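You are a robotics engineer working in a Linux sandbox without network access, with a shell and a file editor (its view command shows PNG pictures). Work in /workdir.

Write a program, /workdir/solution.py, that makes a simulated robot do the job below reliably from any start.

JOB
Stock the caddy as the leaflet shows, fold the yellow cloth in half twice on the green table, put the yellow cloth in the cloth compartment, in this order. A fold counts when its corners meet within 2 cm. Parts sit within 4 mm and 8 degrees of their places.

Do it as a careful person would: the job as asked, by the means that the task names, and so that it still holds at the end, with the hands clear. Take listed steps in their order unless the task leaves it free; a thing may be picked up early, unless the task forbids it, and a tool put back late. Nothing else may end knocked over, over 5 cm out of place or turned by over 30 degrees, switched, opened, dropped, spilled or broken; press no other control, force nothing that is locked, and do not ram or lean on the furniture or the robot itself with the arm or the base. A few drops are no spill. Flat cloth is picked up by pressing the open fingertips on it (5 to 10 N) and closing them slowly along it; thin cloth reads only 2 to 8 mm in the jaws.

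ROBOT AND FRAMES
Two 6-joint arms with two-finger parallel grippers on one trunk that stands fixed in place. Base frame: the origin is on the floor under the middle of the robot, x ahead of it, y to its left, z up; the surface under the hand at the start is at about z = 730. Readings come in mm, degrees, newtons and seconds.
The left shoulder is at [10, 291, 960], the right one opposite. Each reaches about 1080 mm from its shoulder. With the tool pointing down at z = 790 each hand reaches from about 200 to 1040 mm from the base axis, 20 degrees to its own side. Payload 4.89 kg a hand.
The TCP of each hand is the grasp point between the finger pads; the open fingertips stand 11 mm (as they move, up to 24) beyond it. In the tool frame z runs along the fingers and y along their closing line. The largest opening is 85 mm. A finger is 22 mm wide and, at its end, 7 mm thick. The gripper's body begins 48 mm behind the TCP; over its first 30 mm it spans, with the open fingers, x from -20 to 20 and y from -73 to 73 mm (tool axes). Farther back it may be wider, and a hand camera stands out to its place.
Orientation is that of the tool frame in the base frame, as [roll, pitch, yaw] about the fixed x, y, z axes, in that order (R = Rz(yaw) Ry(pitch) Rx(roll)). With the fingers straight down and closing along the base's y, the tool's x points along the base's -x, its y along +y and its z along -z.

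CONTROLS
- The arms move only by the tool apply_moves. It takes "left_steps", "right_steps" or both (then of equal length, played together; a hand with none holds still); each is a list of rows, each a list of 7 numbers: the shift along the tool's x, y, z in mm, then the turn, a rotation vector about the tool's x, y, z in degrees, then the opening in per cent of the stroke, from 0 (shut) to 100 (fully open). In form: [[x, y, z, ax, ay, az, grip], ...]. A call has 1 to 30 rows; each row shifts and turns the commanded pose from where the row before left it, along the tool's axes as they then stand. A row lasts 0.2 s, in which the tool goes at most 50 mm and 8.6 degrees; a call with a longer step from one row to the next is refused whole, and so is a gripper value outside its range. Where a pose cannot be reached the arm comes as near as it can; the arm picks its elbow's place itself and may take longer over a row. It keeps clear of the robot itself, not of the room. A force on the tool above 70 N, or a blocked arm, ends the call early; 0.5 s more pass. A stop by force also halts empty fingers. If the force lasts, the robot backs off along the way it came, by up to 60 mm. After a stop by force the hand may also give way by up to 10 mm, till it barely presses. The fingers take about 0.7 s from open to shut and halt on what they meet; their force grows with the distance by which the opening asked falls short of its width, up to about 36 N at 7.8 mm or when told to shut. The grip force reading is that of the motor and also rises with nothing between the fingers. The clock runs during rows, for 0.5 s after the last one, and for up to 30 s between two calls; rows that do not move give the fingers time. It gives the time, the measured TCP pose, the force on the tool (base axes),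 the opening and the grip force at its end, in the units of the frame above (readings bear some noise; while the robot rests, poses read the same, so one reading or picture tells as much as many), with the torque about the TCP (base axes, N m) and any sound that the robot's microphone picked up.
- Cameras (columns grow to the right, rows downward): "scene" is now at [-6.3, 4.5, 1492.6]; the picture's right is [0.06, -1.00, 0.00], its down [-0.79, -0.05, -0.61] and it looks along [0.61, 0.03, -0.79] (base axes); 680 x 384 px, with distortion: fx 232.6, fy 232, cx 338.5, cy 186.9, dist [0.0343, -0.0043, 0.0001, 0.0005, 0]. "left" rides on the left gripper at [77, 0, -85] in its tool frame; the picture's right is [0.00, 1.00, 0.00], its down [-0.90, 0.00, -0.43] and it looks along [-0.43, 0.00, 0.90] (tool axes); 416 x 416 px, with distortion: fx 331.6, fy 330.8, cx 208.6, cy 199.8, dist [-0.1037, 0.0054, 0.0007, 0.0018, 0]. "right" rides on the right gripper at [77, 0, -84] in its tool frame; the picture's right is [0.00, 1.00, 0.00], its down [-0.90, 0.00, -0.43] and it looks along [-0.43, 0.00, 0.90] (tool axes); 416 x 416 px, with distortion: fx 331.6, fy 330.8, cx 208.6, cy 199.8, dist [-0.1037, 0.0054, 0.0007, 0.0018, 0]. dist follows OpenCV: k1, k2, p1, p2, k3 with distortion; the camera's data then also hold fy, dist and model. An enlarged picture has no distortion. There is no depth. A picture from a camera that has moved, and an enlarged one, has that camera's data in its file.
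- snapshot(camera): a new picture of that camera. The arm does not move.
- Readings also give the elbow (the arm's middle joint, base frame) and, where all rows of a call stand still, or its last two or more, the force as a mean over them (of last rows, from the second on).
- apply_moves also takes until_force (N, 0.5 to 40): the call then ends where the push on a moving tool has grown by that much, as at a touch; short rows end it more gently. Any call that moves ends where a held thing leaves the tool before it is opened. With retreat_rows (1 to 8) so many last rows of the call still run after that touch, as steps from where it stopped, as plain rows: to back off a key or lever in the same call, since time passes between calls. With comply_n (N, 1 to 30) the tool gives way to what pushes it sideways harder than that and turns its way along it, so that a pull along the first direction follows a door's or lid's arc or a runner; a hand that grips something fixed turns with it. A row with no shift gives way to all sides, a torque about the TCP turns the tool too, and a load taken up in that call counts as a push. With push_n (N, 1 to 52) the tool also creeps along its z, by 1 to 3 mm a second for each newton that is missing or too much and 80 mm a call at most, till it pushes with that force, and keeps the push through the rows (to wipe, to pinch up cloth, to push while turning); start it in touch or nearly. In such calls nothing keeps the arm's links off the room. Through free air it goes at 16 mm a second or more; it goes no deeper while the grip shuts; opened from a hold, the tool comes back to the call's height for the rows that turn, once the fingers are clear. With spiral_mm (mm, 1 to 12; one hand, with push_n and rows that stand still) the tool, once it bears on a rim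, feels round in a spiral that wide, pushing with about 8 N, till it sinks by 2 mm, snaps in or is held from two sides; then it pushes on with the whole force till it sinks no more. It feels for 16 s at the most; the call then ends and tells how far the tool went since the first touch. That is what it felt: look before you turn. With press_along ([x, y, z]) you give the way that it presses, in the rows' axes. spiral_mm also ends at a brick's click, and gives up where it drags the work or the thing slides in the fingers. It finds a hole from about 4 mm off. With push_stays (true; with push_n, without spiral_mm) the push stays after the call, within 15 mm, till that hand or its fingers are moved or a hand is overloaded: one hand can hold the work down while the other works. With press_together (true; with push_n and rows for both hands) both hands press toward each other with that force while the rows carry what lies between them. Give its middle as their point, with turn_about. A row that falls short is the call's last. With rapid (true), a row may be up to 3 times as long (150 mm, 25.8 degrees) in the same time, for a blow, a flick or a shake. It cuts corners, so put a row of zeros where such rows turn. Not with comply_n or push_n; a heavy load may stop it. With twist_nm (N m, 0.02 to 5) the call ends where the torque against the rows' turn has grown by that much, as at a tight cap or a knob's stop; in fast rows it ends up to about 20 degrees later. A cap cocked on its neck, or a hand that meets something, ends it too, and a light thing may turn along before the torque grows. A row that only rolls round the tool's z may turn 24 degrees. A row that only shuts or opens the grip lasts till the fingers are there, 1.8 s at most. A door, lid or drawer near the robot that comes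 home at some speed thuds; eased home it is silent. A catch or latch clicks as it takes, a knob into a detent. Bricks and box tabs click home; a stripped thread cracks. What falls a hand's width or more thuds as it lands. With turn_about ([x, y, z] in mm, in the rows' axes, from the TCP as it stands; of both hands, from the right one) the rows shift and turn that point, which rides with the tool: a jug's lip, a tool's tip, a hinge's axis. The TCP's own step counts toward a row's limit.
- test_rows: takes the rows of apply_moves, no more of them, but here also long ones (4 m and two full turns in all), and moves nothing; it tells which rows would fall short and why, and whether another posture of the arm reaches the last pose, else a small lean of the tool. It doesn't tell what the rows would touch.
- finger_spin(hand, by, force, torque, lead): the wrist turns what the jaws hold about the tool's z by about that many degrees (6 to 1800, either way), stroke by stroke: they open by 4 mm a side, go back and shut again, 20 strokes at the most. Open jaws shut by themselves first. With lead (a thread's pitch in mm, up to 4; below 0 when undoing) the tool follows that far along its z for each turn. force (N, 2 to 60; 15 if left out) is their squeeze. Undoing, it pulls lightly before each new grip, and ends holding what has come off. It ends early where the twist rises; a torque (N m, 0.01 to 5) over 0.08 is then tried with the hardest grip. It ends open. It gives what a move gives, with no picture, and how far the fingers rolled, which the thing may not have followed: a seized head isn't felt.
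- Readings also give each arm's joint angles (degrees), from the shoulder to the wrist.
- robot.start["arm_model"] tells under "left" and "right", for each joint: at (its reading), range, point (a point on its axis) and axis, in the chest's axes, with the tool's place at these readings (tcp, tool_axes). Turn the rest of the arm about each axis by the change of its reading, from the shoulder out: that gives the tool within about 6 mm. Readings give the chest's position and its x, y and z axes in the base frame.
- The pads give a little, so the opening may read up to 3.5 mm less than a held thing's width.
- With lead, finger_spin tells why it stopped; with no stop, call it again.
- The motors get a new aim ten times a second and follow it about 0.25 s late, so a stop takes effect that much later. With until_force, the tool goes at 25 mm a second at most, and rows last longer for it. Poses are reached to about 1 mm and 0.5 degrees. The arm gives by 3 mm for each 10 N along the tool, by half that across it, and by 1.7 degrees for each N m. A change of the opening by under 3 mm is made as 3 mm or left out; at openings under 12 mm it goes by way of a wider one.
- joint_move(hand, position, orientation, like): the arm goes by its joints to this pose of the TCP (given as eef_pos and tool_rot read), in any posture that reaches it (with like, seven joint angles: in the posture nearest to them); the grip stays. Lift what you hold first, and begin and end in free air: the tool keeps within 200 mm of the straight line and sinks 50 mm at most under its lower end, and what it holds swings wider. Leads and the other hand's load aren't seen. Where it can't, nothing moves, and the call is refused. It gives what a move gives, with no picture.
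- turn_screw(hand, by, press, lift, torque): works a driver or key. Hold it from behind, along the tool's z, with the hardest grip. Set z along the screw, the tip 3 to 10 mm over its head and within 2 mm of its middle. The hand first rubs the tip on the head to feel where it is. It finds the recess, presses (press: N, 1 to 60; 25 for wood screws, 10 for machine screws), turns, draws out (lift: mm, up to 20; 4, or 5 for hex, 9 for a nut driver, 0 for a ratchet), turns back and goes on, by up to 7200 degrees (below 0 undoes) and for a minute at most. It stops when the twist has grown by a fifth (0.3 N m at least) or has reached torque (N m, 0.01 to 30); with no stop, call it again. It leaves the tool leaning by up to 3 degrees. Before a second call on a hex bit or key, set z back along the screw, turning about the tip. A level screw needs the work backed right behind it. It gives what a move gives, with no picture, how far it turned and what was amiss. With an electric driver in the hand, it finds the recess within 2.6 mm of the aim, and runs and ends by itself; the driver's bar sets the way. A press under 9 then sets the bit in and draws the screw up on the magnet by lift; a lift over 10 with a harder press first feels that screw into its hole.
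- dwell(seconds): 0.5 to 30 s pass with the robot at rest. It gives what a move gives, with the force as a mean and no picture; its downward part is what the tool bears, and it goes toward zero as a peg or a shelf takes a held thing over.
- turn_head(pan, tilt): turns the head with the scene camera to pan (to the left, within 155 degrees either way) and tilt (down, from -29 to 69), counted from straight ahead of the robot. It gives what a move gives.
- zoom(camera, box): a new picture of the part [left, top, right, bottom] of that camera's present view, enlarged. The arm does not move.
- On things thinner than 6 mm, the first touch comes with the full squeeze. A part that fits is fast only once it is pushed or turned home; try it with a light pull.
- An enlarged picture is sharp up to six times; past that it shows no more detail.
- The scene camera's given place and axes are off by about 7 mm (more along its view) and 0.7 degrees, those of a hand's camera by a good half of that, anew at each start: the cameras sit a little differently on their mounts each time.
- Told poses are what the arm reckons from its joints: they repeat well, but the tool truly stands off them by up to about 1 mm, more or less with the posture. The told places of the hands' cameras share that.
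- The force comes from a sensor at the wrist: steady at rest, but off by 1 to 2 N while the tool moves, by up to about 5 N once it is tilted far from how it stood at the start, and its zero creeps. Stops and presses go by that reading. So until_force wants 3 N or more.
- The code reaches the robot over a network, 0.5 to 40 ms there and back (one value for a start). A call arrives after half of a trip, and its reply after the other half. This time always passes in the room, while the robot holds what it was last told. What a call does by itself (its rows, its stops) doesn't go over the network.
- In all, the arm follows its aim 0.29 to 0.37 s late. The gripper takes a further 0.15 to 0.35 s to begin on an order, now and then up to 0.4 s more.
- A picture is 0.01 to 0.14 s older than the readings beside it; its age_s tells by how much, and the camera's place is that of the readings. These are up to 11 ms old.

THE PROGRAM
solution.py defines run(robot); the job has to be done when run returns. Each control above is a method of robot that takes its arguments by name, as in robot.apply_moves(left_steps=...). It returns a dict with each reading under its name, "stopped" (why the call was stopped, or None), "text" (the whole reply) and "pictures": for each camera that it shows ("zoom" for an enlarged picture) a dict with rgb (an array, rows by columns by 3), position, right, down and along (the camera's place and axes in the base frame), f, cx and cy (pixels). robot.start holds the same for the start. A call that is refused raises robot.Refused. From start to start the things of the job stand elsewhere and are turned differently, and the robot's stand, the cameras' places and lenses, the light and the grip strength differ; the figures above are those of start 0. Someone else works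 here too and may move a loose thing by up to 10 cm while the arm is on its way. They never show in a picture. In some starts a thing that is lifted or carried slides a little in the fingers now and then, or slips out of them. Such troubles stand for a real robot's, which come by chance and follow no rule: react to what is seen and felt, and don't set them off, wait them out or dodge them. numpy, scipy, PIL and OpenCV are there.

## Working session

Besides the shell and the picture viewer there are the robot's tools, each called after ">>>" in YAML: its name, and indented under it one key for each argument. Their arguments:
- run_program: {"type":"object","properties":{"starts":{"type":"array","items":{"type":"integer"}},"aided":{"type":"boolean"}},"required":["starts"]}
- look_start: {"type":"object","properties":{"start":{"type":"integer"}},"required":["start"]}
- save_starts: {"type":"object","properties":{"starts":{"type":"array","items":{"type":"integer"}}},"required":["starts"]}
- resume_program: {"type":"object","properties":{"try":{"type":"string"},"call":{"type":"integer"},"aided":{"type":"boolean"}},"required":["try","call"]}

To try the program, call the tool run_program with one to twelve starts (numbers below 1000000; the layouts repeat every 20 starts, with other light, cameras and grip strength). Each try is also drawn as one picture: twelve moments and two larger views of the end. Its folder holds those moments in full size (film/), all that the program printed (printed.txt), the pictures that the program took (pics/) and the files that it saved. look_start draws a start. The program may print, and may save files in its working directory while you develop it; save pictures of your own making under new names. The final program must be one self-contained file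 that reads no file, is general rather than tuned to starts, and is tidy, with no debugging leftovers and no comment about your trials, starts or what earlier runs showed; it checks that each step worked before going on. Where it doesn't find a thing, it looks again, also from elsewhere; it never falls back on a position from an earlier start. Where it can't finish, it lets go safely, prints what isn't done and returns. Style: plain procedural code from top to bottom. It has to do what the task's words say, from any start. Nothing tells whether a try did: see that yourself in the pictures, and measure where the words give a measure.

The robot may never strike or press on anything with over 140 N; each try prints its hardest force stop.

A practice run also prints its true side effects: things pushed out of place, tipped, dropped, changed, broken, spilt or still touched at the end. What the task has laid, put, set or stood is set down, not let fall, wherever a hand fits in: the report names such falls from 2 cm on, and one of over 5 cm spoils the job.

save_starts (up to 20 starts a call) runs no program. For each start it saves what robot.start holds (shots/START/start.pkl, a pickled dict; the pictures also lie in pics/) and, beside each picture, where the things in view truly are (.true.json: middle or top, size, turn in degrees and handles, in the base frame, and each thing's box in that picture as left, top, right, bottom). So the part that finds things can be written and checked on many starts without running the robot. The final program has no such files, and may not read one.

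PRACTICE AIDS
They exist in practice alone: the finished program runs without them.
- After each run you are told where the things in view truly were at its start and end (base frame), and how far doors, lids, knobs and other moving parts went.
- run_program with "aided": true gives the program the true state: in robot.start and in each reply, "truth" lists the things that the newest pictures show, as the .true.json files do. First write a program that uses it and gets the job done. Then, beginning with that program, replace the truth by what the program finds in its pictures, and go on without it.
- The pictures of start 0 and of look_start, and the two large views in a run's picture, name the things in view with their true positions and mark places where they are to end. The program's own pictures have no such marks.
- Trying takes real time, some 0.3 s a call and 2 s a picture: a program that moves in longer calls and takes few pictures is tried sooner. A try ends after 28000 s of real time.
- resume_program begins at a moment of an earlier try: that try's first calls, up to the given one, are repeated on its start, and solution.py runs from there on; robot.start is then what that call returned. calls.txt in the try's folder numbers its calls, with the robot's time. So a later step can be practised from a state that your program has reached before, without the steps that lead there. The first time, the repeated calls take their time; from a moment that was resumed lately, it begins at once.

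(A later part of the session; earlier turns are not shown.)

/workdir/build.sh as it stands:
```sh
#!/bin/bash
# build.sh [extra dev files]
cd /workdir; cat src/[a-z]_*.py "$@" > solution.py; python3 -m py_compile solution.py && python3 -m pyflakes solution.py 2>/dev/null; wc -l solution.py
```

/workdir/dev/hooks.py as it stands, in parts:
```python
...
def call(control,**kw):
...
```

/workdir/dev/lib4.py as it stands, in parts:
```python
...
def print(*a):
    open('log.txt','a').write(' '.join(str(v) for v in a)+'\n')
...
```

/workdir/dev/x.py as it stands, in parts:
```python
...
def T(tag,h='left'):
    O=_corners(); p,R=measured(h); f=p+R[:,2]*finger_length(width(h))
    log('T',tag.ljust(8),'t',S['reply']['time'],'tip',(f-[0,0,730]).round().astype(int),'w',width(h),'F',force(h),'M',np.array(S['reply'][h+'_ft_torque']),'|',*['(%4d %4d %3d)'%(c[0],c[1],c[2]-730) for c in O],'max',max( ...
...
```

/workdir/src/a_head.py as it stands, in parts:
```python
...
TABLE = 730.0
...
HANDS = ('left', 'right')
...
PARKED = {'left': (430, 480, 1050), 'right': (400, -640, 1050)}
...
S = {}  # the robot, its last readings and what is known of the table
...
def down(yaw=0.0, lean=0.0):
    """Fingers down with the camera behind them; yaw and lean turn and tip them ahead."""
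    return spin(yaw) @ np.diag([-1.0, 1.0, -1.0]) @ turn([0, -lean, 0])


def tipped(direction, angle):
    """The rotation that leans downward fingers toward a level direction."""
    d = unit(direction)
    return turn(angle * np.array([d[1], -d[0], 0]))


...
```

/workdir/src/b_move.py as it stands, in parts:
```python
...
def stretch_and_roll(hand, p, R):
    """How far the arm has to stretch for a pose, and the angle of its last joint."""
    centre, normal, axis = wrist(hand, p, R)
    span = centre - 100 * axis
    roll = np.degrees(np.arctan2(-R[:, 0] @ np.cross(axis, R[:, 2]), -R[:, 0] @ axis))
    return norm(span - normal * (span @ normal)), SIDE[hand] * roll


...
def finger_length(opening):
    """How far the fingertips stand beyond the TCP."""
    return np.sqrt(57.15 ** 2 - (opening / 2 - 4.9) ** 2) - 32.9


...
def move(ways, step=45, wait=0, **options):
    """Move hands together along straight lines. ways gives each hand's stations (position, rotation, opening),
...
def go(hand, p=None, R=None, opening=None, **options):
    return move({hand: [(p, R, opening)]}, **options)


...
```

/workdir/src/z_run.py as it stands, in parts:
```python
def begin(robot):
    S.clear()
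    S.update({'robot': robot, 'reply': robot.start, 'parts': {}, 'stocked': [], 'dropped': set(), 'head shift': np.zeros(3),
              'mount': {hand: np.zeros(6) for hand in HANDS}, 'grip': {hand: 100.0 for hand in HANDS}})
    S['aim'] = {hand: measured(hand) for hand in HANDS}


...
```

View /workdir/pics/m.png

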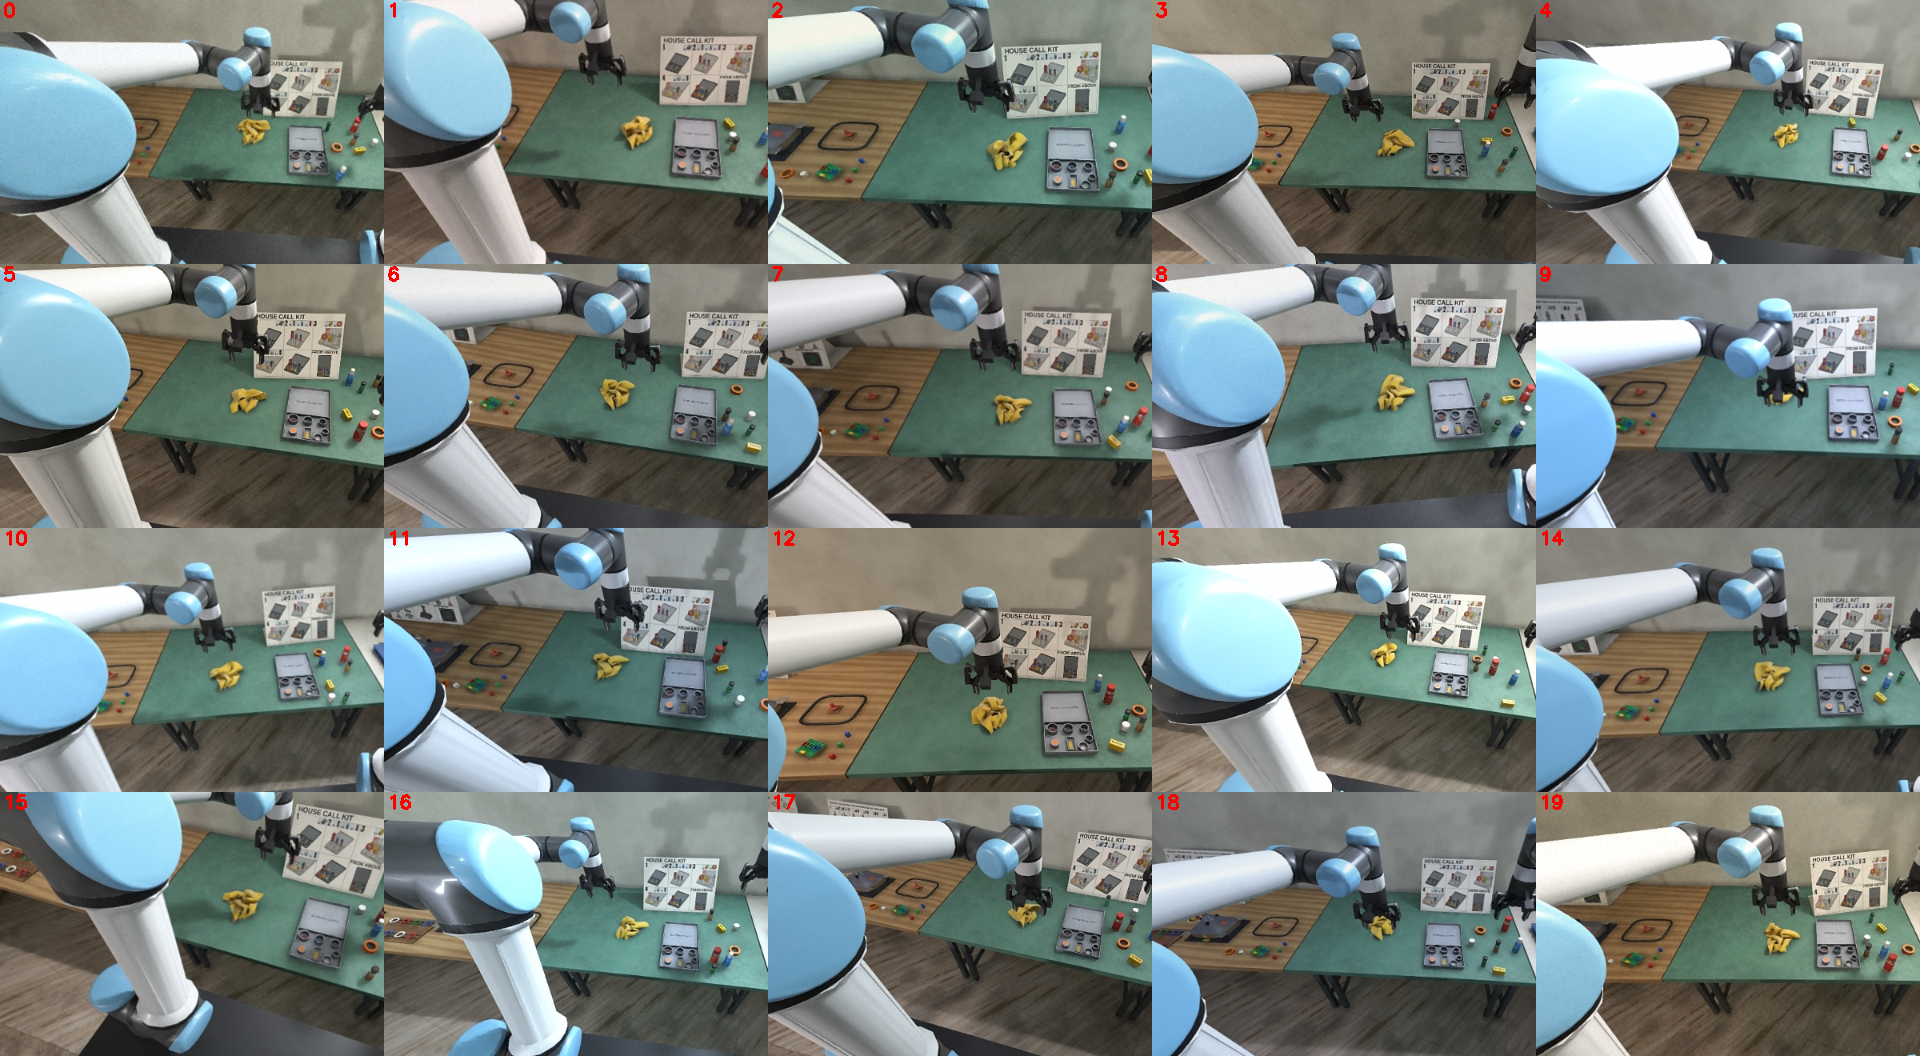

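```bash
cd /workdir; cat > dev/x1.py <<'E'
def run(robot):
    begin(robot); move({hand: [(PARKED[hand], down(), 85)] for hand in HANDS}, wait=1)
    go('left',np.array([450,300,1000.]),down(90))
    def rows(poses):
        p0,R0=S['aim']['left']; out=[]
        for p,R in poses:
            out.append([*((p-p0)@R0).tolist(),*Rotation.from_matrix(R0.T@R).as_rotvec(degrees=True).tolist(),90]); p0,R0=p,R
        return out
    for x in (315,365,415):
      for y in (120,220,300,380):
        for pitch in (0,15,30):
            R=tipped([1,0],32)@down(90,pitch); n=np.array([np.cos(.558),0,np.sin(.558)])
            at=lambda x,z,o:(np.array([x,y,TABLE+z])-R[:,2]*finger_length(o)+n*o/2,R)
            P=[at(x-10,110,80),at(x,-24,80),at(x+40,6,0)]
            t=call('test_rows',left_steps=rows(P))['text']
            print(x,y,pitch,[round(stretch_and_roll('left',*q)[0]) for q in P],round(stretch_and_roll('left',*P[1])[1]),t.replace('\n',' ')[:170])
E
./build.sh dev/hooks.py dev/x1.py
```

```text
1643 solution.py
```

>>> run_program:
  starts: [15]
  aided: true

```text
start 15: the program crashed; ended at 6 s after 3 calls; force stops 0; side effects: none; picture: runs/061_start15/film.png
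truly, at the start (base frame, mm): contact spray can middle [673.0, -204.0, 778.0], turned 60.0 degrees; screen cleaner middle [604.0, -189.0, 775.0], turned 145.0 degrees; dusting brush middle [405.0, -188.0, 768.0], turned -56.0 degrees; solder dispenser middle [427.0, -277.0, 761.0], turned 20.0 degrees; heat paste middle [698.0, -124.0, 749.0], turned -34.0 degrees; orange tape roll middle [532.0, -180.0, 739.0], turned 154.0 degrees; fuse pack middle [540.0, -272.0, 745.0], turned 11.0 degrees; yellow cloth middle [588.0, 366.0, 746.0], its own corners [[477.0, 368.0, 733.0], [540.0, 346.0, 731.0], [679.0, 301.0, 733.0], [593.0, 468.0, 734.0]], 27% lying open; green table top [698.0, 177.0, 730.0], turned -90.0 degrees; cloth compartment top [619.0, 10.0, 736.0], turned -90.0 degrees; grey caddy middle [553.0, 10.0, 744.0], turned -90.0 degrees; leaflet middle [898.0, 39.0, 863.0], turned -93.0 degrees
truly, at the end (base frame, mm): contact spray can middle [673.0, -204.0, 778.0], turned 60.0 degrees; screen cleaner middle [604.0, -189.0, 775.0], turned 145.0 degrees; dusting brush middle [405.0, -188.0, 768.0], turned -56.0 degrees; solder dispenser middle [427.0, -277.0, 761.0], turned 20.0 degrees; heat paste middle [698.0, -124.0, 749.0], turned -34.0 degrees; orange tape roll middle [532.0, -180.0, 739.0], turned 154.0 degrees; fuse pack middle [540.0, -272.0, 745.0], turned 11.0 degrees; yellow cloth middle [588.0, 366.0, 746.0], its own corners [[477.0, 368.0, 733.0], [540.0, 346.0, 731.0], [679.0, 301.0, 733.0], [593.0, 468.0, 734.0]], 27% lying open; green table top [698.0, 177.0, 730.0], turned -90.0 degrees; cloth compartment top [619.0, 10.0, 736.0], turned -90.0 degrees; folded blue t-shirt middle [588.0, -602.0, 759.0], turned -89.0 degrees; folded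 blue t-shirt middle [584.0, -612.0, 739.0], turned -91.0 degrees; grey caddy middle [553.0, 10.0, 744.0], turned -90.0 degrees
Traceback (most recent call last):
  File "solution.py", line 1642, in run
    t=call('test_rows',left_steps=rows(P))['text']
      ~~~~^^^^^^^^^^^^^^^^^^^^^^^^^^^^^^^^
  File "solution.py", line 1601, in call
    log(f'#{_N[0]}',r.get('time'),control[:4],st[0],*[(h[0],np.array(r[h+'_eef_pos']),'F',np.array(r[h+'_ft_force']),'w',r[h+'_width'],'gf',round(r[h+'_grasp_force'])) for h in hs],*(['STOP',r['stopped'][15:80]] if r.get('stopped') else []))
                                                                     ~^^^^^^^^^^^^^^
KeyError: 'left_eef_pos'
```

```bash
cd /workdir; cut -c1-190 runs/061_start15/printed.txt
```

```text
Traceback (most recent call last):
  File "solution.py", line 1642, in run
    t=call('test_rows',left_steps=rows(P))['text']
      ~~~~^^^^^^^^^^^^^^^^^^^^^^^^^^^^^^^^
  File "solution.py", line 1601, in call
    log(f'#{_N[0]}',r.get('time'),control[:4],st[0],*[(h[0],np.array(r[h+'_eef_pos']),'F',np.array(r[h+'_ft_force']),'w',r[h+'_width'],'gf',round(r[h+'_grasp_force'])) for h in hs],*(['STOP'
                                                                     ~^^^^^^^^^^^^^^
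KeyError: 'left_eef_pos'
```

```bash
cd /workdir && ls src dev && wc -l src/* && cat src/a_head.py src/b_move.py
```

```text
dev:
arm.py
c1.py
cadfit.pkl
cadfit.py
chooks.py
e1.py
e2.py
e3.py
e4.py
e5.py
e6.py
ed.py
f_cloth_025.py
f_cloth_028.py
f_cloth_029.py
f_cloth_030.py
f_cloth_031.py
fitprof.py
flat2.py
flat3.py
flat4.py
geo.py
hooks.py
layouts.pkl
lib0.py
lib1.py
lib2.py
lib3.py
lib4.py
load.py
m0.py
m1.py
m2.py
m3.py
m4.py
m5.py
m6.py
m7.py
m8.py
mkres.py
mkset.py
mock.py
mock2.py
p1.py
pairs.pkl
peg.py
prof.py
r_flat.py
r_fold.py
res.py
sc.py
sc2.py
sil.pkl
t10.py
t11.py
t12.py
t13.py
t14.py
t15.py
t16.py
t17.py
t18.py
t4.py
t5.py
t6.py
t7.py
t8.py
t9.py
tcl.py
tfind.py
th.py
tr.py
two.py
tx.py
ty.py
w.py
x.py
x1.py
y.py
z.py

src:
a_head.py
b_move.py
c_see.py
d_find.py
e_parts.py
f_cloth.py
z_run.py
  121 src/a_head.py
  213 src/b_move.py
   74 src/c_see.py
  266 src/d_find.py
  370 src/e_parts.py
  521 src/f_cloth.py
   14 src/z_run.py
 1579 total
"""Stock the caddy, fold the yellow cloth in half twice and lay it in the cloth compartment.

Lengths are in mm and angles in degrees. A pose is a position and a rotation matrix in the base frame.
"""
from functools import cache

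import cv2
import numpy as np
from scipy.ndimage import map_coordinates
from scipy.optimize import least_squares
from scipy.spatial.transform import Rotation

TABLE = 730.0
UP = np.array([0.0, 0.0, 1.0])
HANDS = ('left', 'right')
SIDE = {'left': 1, 'right': -1}
CAMERA = np.array([77.0, 0.0, -85.0])
PARKED = {'left': (430, 480, 1050), 'right': (400, -640, 1050)}

# The parts, in the leaflet's order. shape: convex pieces from the foot up, each a colour and (height, radius) pairs.
# place: the holder's middle and the height of its rim, in the caddy's frame. rim: the rim's radius.
# hold: the fingertips' height on the part. width: what the jaws close on.
PARTS = {
    'dusting brush': dict(
        shape=[('brown', [(0, 12.4), (35, 12.4), (39, 10.5)]), (None, [(39, 9.8), (49, 9.8)]),
               ('dark', [(49, 9.8), (70.5, 13), (74.5, 9.7)])],
        place=(-54.1, -59.6, 27.8), rim=15.2, hold=26, width=26),
    'screen cleaner': dict(
        shape=[('blue', [(0, 15), (54, 15), (62, 13), (68, 9)]), ('white', [(65, 10), (87.5, 10), (88.5, 9)])],
        place=(-54.1, 0.2, 27.8), rim=17.7, hold=36, width=30),
    'contact spray can': dict(
        shape=[('red', [(0, 17.5), (63, 17.5)]), (None, [(63, 17.5), (74, 15.8)]),
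               ('red', [(73, 15.8), (93, 15.8), (95, 14.3)])],
        place=(-54.1, 60.0, 27.8), rim=20.1, hold=46, width=35),
    'fuse pack': dict(
        shape=[('yellow', [(0, 1), (29, 1)])],
        place=(-116.7, -2.8, 17.6), rim=0, hold=15, width=22),
    'tape roll': dict(
        shape=[('orange', [(0, 26), (18.4, 26)])],
        place=(-117.0, 54.5, 23.0), rim=0, hold=6, width=52),
    'heat paste': dict(
        shape=[('grey', [(0, 14), (36, 14)]), ('white', [(36, 14), (37, 14)])],
        place=(-130.8, -44.6, 19.7), rim=16.5, hold=18, width=28),
    'solder dispenser': dict(
        shape=[('green', [(0, 9.7), (51, 9.7)]), ('dark', [(51, 10.3), (59, 10.3), (61, 7)])],
        place=(-100.0, -70.2, 23.8), rim=12.5, hold=32, width=21),
}
JAW_ROOM = 11.0
FUSE_HALF = (24.7, 10.7)
CADDY_HALF = (155.0, 93.0)
CADDY_FLOOR = 6.0
COMPARTMENT = np.array([66.0, 0.0, CADDY_FLOOR])
CLOTH = 274.0

# Ranges of greenness, warmth and lightness (see tones).
COLOURS = {
    'table': ((0.11, 0.30), (-0.12, 0.12), (-1.5, 0.9)),
    'grey': ((-0.08, 0.09), (0.02, 0.38), (-1.5, 1.5)),
    'red': ((-1.0, -0.11), (0.25, 2.5), (-2.0, 1.5)),
    'orange': ((-0.14, 0.16), (0.5, 2.5), (-1.2, 1.5)),
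    'yellow': ((0.15, 1.0), (0.45, 2.5), (-1.3, 1.5)),
    'brown': ((-0.03, 0.18), (0.42, 1.05), (-1.3, 0.15)),
    'blue': ((-0.1, 0.25), (-2.0, -0.25), (-2.0, 1.0)),
    'green': ((0.27, 1.0), (-0.3, 0.25), (-1.8, -0.1)),
    'white': ((-0.07, 0.10), (0.08, 0.38), (-0.2, 1.5)),
    'dark': ((-0.08, 0.11), (0.0, 0.40), (-2.2, -0.2)),
}

S = {}  # the robot, its last readings and what is known of the table


# ---------------------------------------------------------------- geometry

def norm(v):
    return float(np.linalg.norm(v))


def unit(v):
    return np.asarray(v, float) / (norm(v) + 1e-12)


def heading(v):
    return float(np.degrees(np.arctan2(v[1], v[0])))


def way(angle):
    return np.array([np.cos(np.radians(angle)), np.sin(np.radians(angle))])


def wrap(angle, period=360):
    return (angle + period / 2) % period - period / 2


def flat(xy, z=0.0):
    return np.array([xy[0], xy[1], z], float)


def turn(vector):
    return Rotation.from_rotvec(np.radians(vector)).as_matrix()


def spin(angle):
    return turn([0, 0, angle])


def down(yaw=0.0, lean=0.0):
    """Fingers down with the camera behind them; yaw and lean turn and tip them ahead."""
    return spin(yaw) @ np.diag([-1.0, 1.0, -1.0]) @ turn([0, -lean, 0])


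def tipped(direction, angle):
    """The rotation that leans downward fingers toward a level direction."""
    d = unit(direction)
    return turn(angle * np.array([d[1], -d[0], 0]))


def grid(half, step):
    """Level shifts on a square grid."""
    ticks = np.arange(-half, half + step / 2, step)
    return np.stack(np.meshgrid(ticks, ticks, [0.0], indexing='ij'), -1).reshape(-1, 3)


# ---------------------------------------------------------------- the arms

def shoulder(hand):
    return np.array([60.0, 420.0 * SIDE[hand], 960.0])


def wrist(hand, p, R):
    """The wrist's middle seen from the shoulder, the normal of the arm's plane and the axis that bends the wrist."""
    centre = p - 242 * R[:, 2] - shoulder(hand)
    swing = heading(centre) + SIDE[hand] * np.degrees(np.arcsin(min(1.0, 134 / norm(centre[:2]))))
    normal = flat(way(swing + 90))
    return centre, normal, unit(np.cross(R[:, 2], normal))


def stretch_and_roll(hand, p, R):
    """How far the arm has to stretch for a pose, and the angle of its last joint."""
    centre, normal, axis = wrist(hand, p, R)
    span = centre - 100 * axis
    roll = np.degrees(np.arctan2(-R[:, 0] @ np.cross(axis, R[:, 2]), -R[:, 0] @ axis))
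    return norm(span - normal * (span @ normal)), SIDE[hand] * roll


def reachable(hand, p, R):
    stretch, roll = stretch_and_roll(hand, p, R)
    return stretch < 803 and abs(roll) < 160


def arm_line(hand, p, R):
    """Points along the arm from the elbow to the gripper's body."""
    centre, normal, axis = wrist(hand, p, R)
    bend = centre - 100 * axis
    forearm = bend + SIDE[hand] * 127 * normal
    span = forearm - normal * (forearm @ normal)
    length = min(norm(span), 816)
    along = (length ** 2 + 425 ** 2 - 392 ** 2) / (2 * length)
    elbow = along * unit(span) + np.sqrt(max(0, 425 ** 2 - along ** 2)) * np.cross(unit(span), normal)
    joints = [elbow, forearm, bend, centre, centre + 142 * R[:, 2]]
    return shoulder(hand) + np.vstack([np.linspace(a, b, 8) for a, b in zip(joints, joints[1:])])


def lines_apart(one, other):
    """Whether the two arms, given by their lines, have room beside each other."""
    return np.linalg.norm(one[:, None] - other, axis=2).min() > 135


def finger_length(opening):
    """How far the fingertips stand beyond the TCP."""
    return np.sqrt(57.15 ** 2 - (opening / 2 - 4.9) ** 2) - 32.9


@cache
def hand_points(opening):
    """Points all over the fingers, the gripper, the camera and the wrist, in the tool frame."""
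    tip, jaw = finger_length(opening), opening / 2
    boxes = [((-11, 11), (jaw, jaw + 8), (tip - 20, tip)), ((-11, 11), (jaw, jaw + 14), (tip - 40, tip - 20)),
             ((-14, 14), (jaw, jaw + 28), (-48, tip - 40)), ((-20, 20), (0, max(jaw + 31, 62)), (-78, -48)),
             ((-38, 38), (0, 50), (-150, -78)), ((50, 102), (0, 23), (-115, -74)), ((-45, 45), (0, 45), (-290, -150))]
    half = np.vstack([np.stack(np.meshgrid(*[np.linspace(a, b, int((b - a) / 14) + 2) for a, b in box]), -1).reshape(-1, 3)
                      for box in boxes])
    return np.vstack([half, half * [1, -1, 1]])


def box_gap(local, half):
    beyond = abs(local) - half
    return (np.linalg.norm(np.maximum(beyond, 0), axis=1) + np.minimum(beyond.max(1), 0)).min()


def clearance(points, but=None):
    """The least distance from the points to the caddy, the leaflet and the parts."""
    foot, angle = S['leaflet']
    gaps = [box_gap((points - in_caddy([0, 0, 12])) @ spin(S['caddy'][2]), (*CADDY_HALF, 12)),
            box_gap((points - foot) @ spin(angle) @ turn([0, 20, 0]) - [70, 0, 141], (76, 216, 147))]
    for name, pose in S['parts'].items():
        if name != but:
            local = (points - middle(name, pose)) @ pose[1]
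            if name == 'fuse pack':
                gaps.append(box_gap(local, (*FUSE_HALF, height(name) / 2)))
            else:
                gaps.append(box_gap(np.c_[np.hypot(local[:, 0], local[:, 1]), local[:, 2]], (radius(name), height(name) / 2)))
    return min(gaps)


def call(control, **arguments):
    reply = getattr(S['robot'], control)(**arguments)
    if 'left_eef_pos' in reply:
        S['reply'] = reply
    return reply


def width(hand):
    return S['reply'][hand + '_width']


def force(hand):
    return np.array(S['reply'][hand + '_ft_force'], float)


def measured(hand):
    angles = S['reply'][hand + '_tool_rot']
    return np.array(S['reply'][hand + '_eef_pos'], float), Rotation.from_euler('xyz', angles, degrees=True).as_matrix()


def move(ways, step=45, wait=0, **options):
    """Move hands together along straight lines. ways gives each hand's stations (position, rotation, opening),
    where None or nothing keeps a value. Tells whether the move ran to its end."""
    aims = {hand: S['aim'][hand] for hand in ways}
    rows = {hand: [] for hand in ways}
    for stations in zip(*ways.values()):
        legs, count = {}, 1
        for hand, station in zip(ways, stations):
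            p, R, opening = (*station, None, None)[:3]
            p0, R0 = aims[hand]
            aims[hand] = (p0 if p is None else np.array(p, float), R0 if R is None else R)
            if opening is not None:
                S['grip'][hand] = float(np.clip(opening / 0.85, 0, 100))
            legs[hand] = (R0, aims[hand][0] - p0, Rotation.from_matrix(R0.T @ aims[hand][1]).as_rotvec(degrees=True))
            count = max(count, int(np.ceil(norm(legs[hand][1]) / step)), int(np.ceil(norm(legs[hand][2]) / 8)))
        for hand, (R0, shift, rotation) in legs.items():
            rows[hand] += [[*(shift @ R0 @ turn(rotation * i / count) / count).tolist(), *(rotation / count).tolist(),
                            S['grip'][hand]] for i in range(count)]
    for hand in ways:
        rows[hand] += [[0, 0, 0, 0, 0, 0, S['grip'][hand]]] * wait
    for first in range(0, len(rows[hand]), 30):
        steps = {hand + '_steps': rows[hand][first:first + 30] for hand in ways}
        if call('apply_moves', **steps, **options)['stopped']:
            break
    misses = {hand: norm(measured(hand)[0] - aims[hand][0]) for hand in ways}
    for hand in ways:
        exact = not S['reply']['stopped'] and 'push_n' not in options and misses[hand] < 8
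        S['aim'][hand] = aims[hand] if exact else measured(hand)
    return not S['reply']['stopped'] and max(misses.values()) < 25


def go(hand, p=None, R=None, opening=None, **options):
    return move({hand: [(p, R, opening)]}, **options)


def shifted(hand, shift):
    return S['aim'][hand][0] + shift


def lifted(hand, z):
    """The hand's position, raised to a height over the table if it is lower."""
    return shifted(hand, UP * max(0.0, TABLE + z - S['aim'][hand][0][2]))


def route(hand, start, goal):
    """Stations from one pose to another that turn the last joint through its middle, not against its stop."""
    first, last = (stretch_and_roll(hand, *pose)[1] for pose in (start, goal))
    if abs(last - first) < 140:
        return [goal]
    return [((start[0] + goal[0]) / 2, goal[1] @ spin(SIDE[hand] * (last - first) / 2)), goal]


def along_route(stations):
    """Poses on the way through the stations."""
    for (p0, R0), (p1, R1) in zip(stations, stations[1:]):
        rotation = Rotation.from_matrix(R0.T @ R1).as_rotvec(degrees=True)
        for share in np.linspace(0, 1, int(norm(p1 - p0) / 25 + norm(rotation) / 20) + 2):
            yield p0 + share * (p1 - p0), R0 @ turn(share * rotation)


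def ways_apart(ways):
    """Whether both arms have room beside each other as they go through their stations together."""
    for share in np.arange(0.25, len(ways['left']), 0.25):
        lines = []
        for hand in HANDS:
            (p0, R0), (p1, R1) = (station[:2] for station in ([S['aim'][hand]] + ways[hand])[int(share):int(share) + 2])
            rotation = Rotation.from_matrix(R0.T @ R1).as_rotvec(degrees=True)
            lines.append(arm_line(hand, p0 + share % 1 * (p1 - p0), R0 @ turn(share % 1 * rotation)))
        if not lines_apart(*lines):
            return False
    return True


def travel(hand, p, R, opening=None, then=()):
    """Take an empty hand to a pose over the things on the table, and on through further stations."""
    points = hand_points(85)
    for z in (150, 220, 290, 360):
        first = (lifted(hand, z), S['aim'][hand][1])
        stations = [first] + route(hand, first, (p + UP * max(0, TABLE + z - p[2]), R))
        if 'leaflet' not in S or min(clearance(q + points @ A.T) for q, A in along_route(stations)) > 8:
            break
    stations = [first] + [(q, A, opening) for q, A in stations[1:] + [(p, R)]]
    return move({hand: stations + list(then)}, wait=1)


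def park(hand):
    travel(hand, np.array(PARKED[hand], float), down())


def view(point, R, distance):
    """The pose from which a hand's camera sees a point a little above the picture's middle."""
    return point - R @ (CAMERA + distance * np.array([-0.27, 0, 0.963])), R


def snapshot(hand):
    return remounted(call('snapshot', camera=hand)['pictures'][hand], S['mount'][hand])


def head_picture(point=None, size=0):
    """The head's whole picture, or an enlarged one that spans about this size around a point."""
    if point is None:
        pic = S['wide'] = call('snapshot', camera='scene')['pictures']['scene']
    else:
        wide = S['wide']
        u, v = project(wide, point - S['head shift'])
        half = size / 2 * wide['f'] / ((point - wide['position']) @ wide['along'])
        box = np.clip([u - 1.77 * half, v - half, u + 1.77 * half, v + half], 0, wide['rgb'].shape[1::-1] * 2)
        pic = call('zoom', camera='scene', box=[int(edge) for edge in box])['pictures']['zoom']
    return dict(pic, position=pic['position'] + S['head shift'])
```

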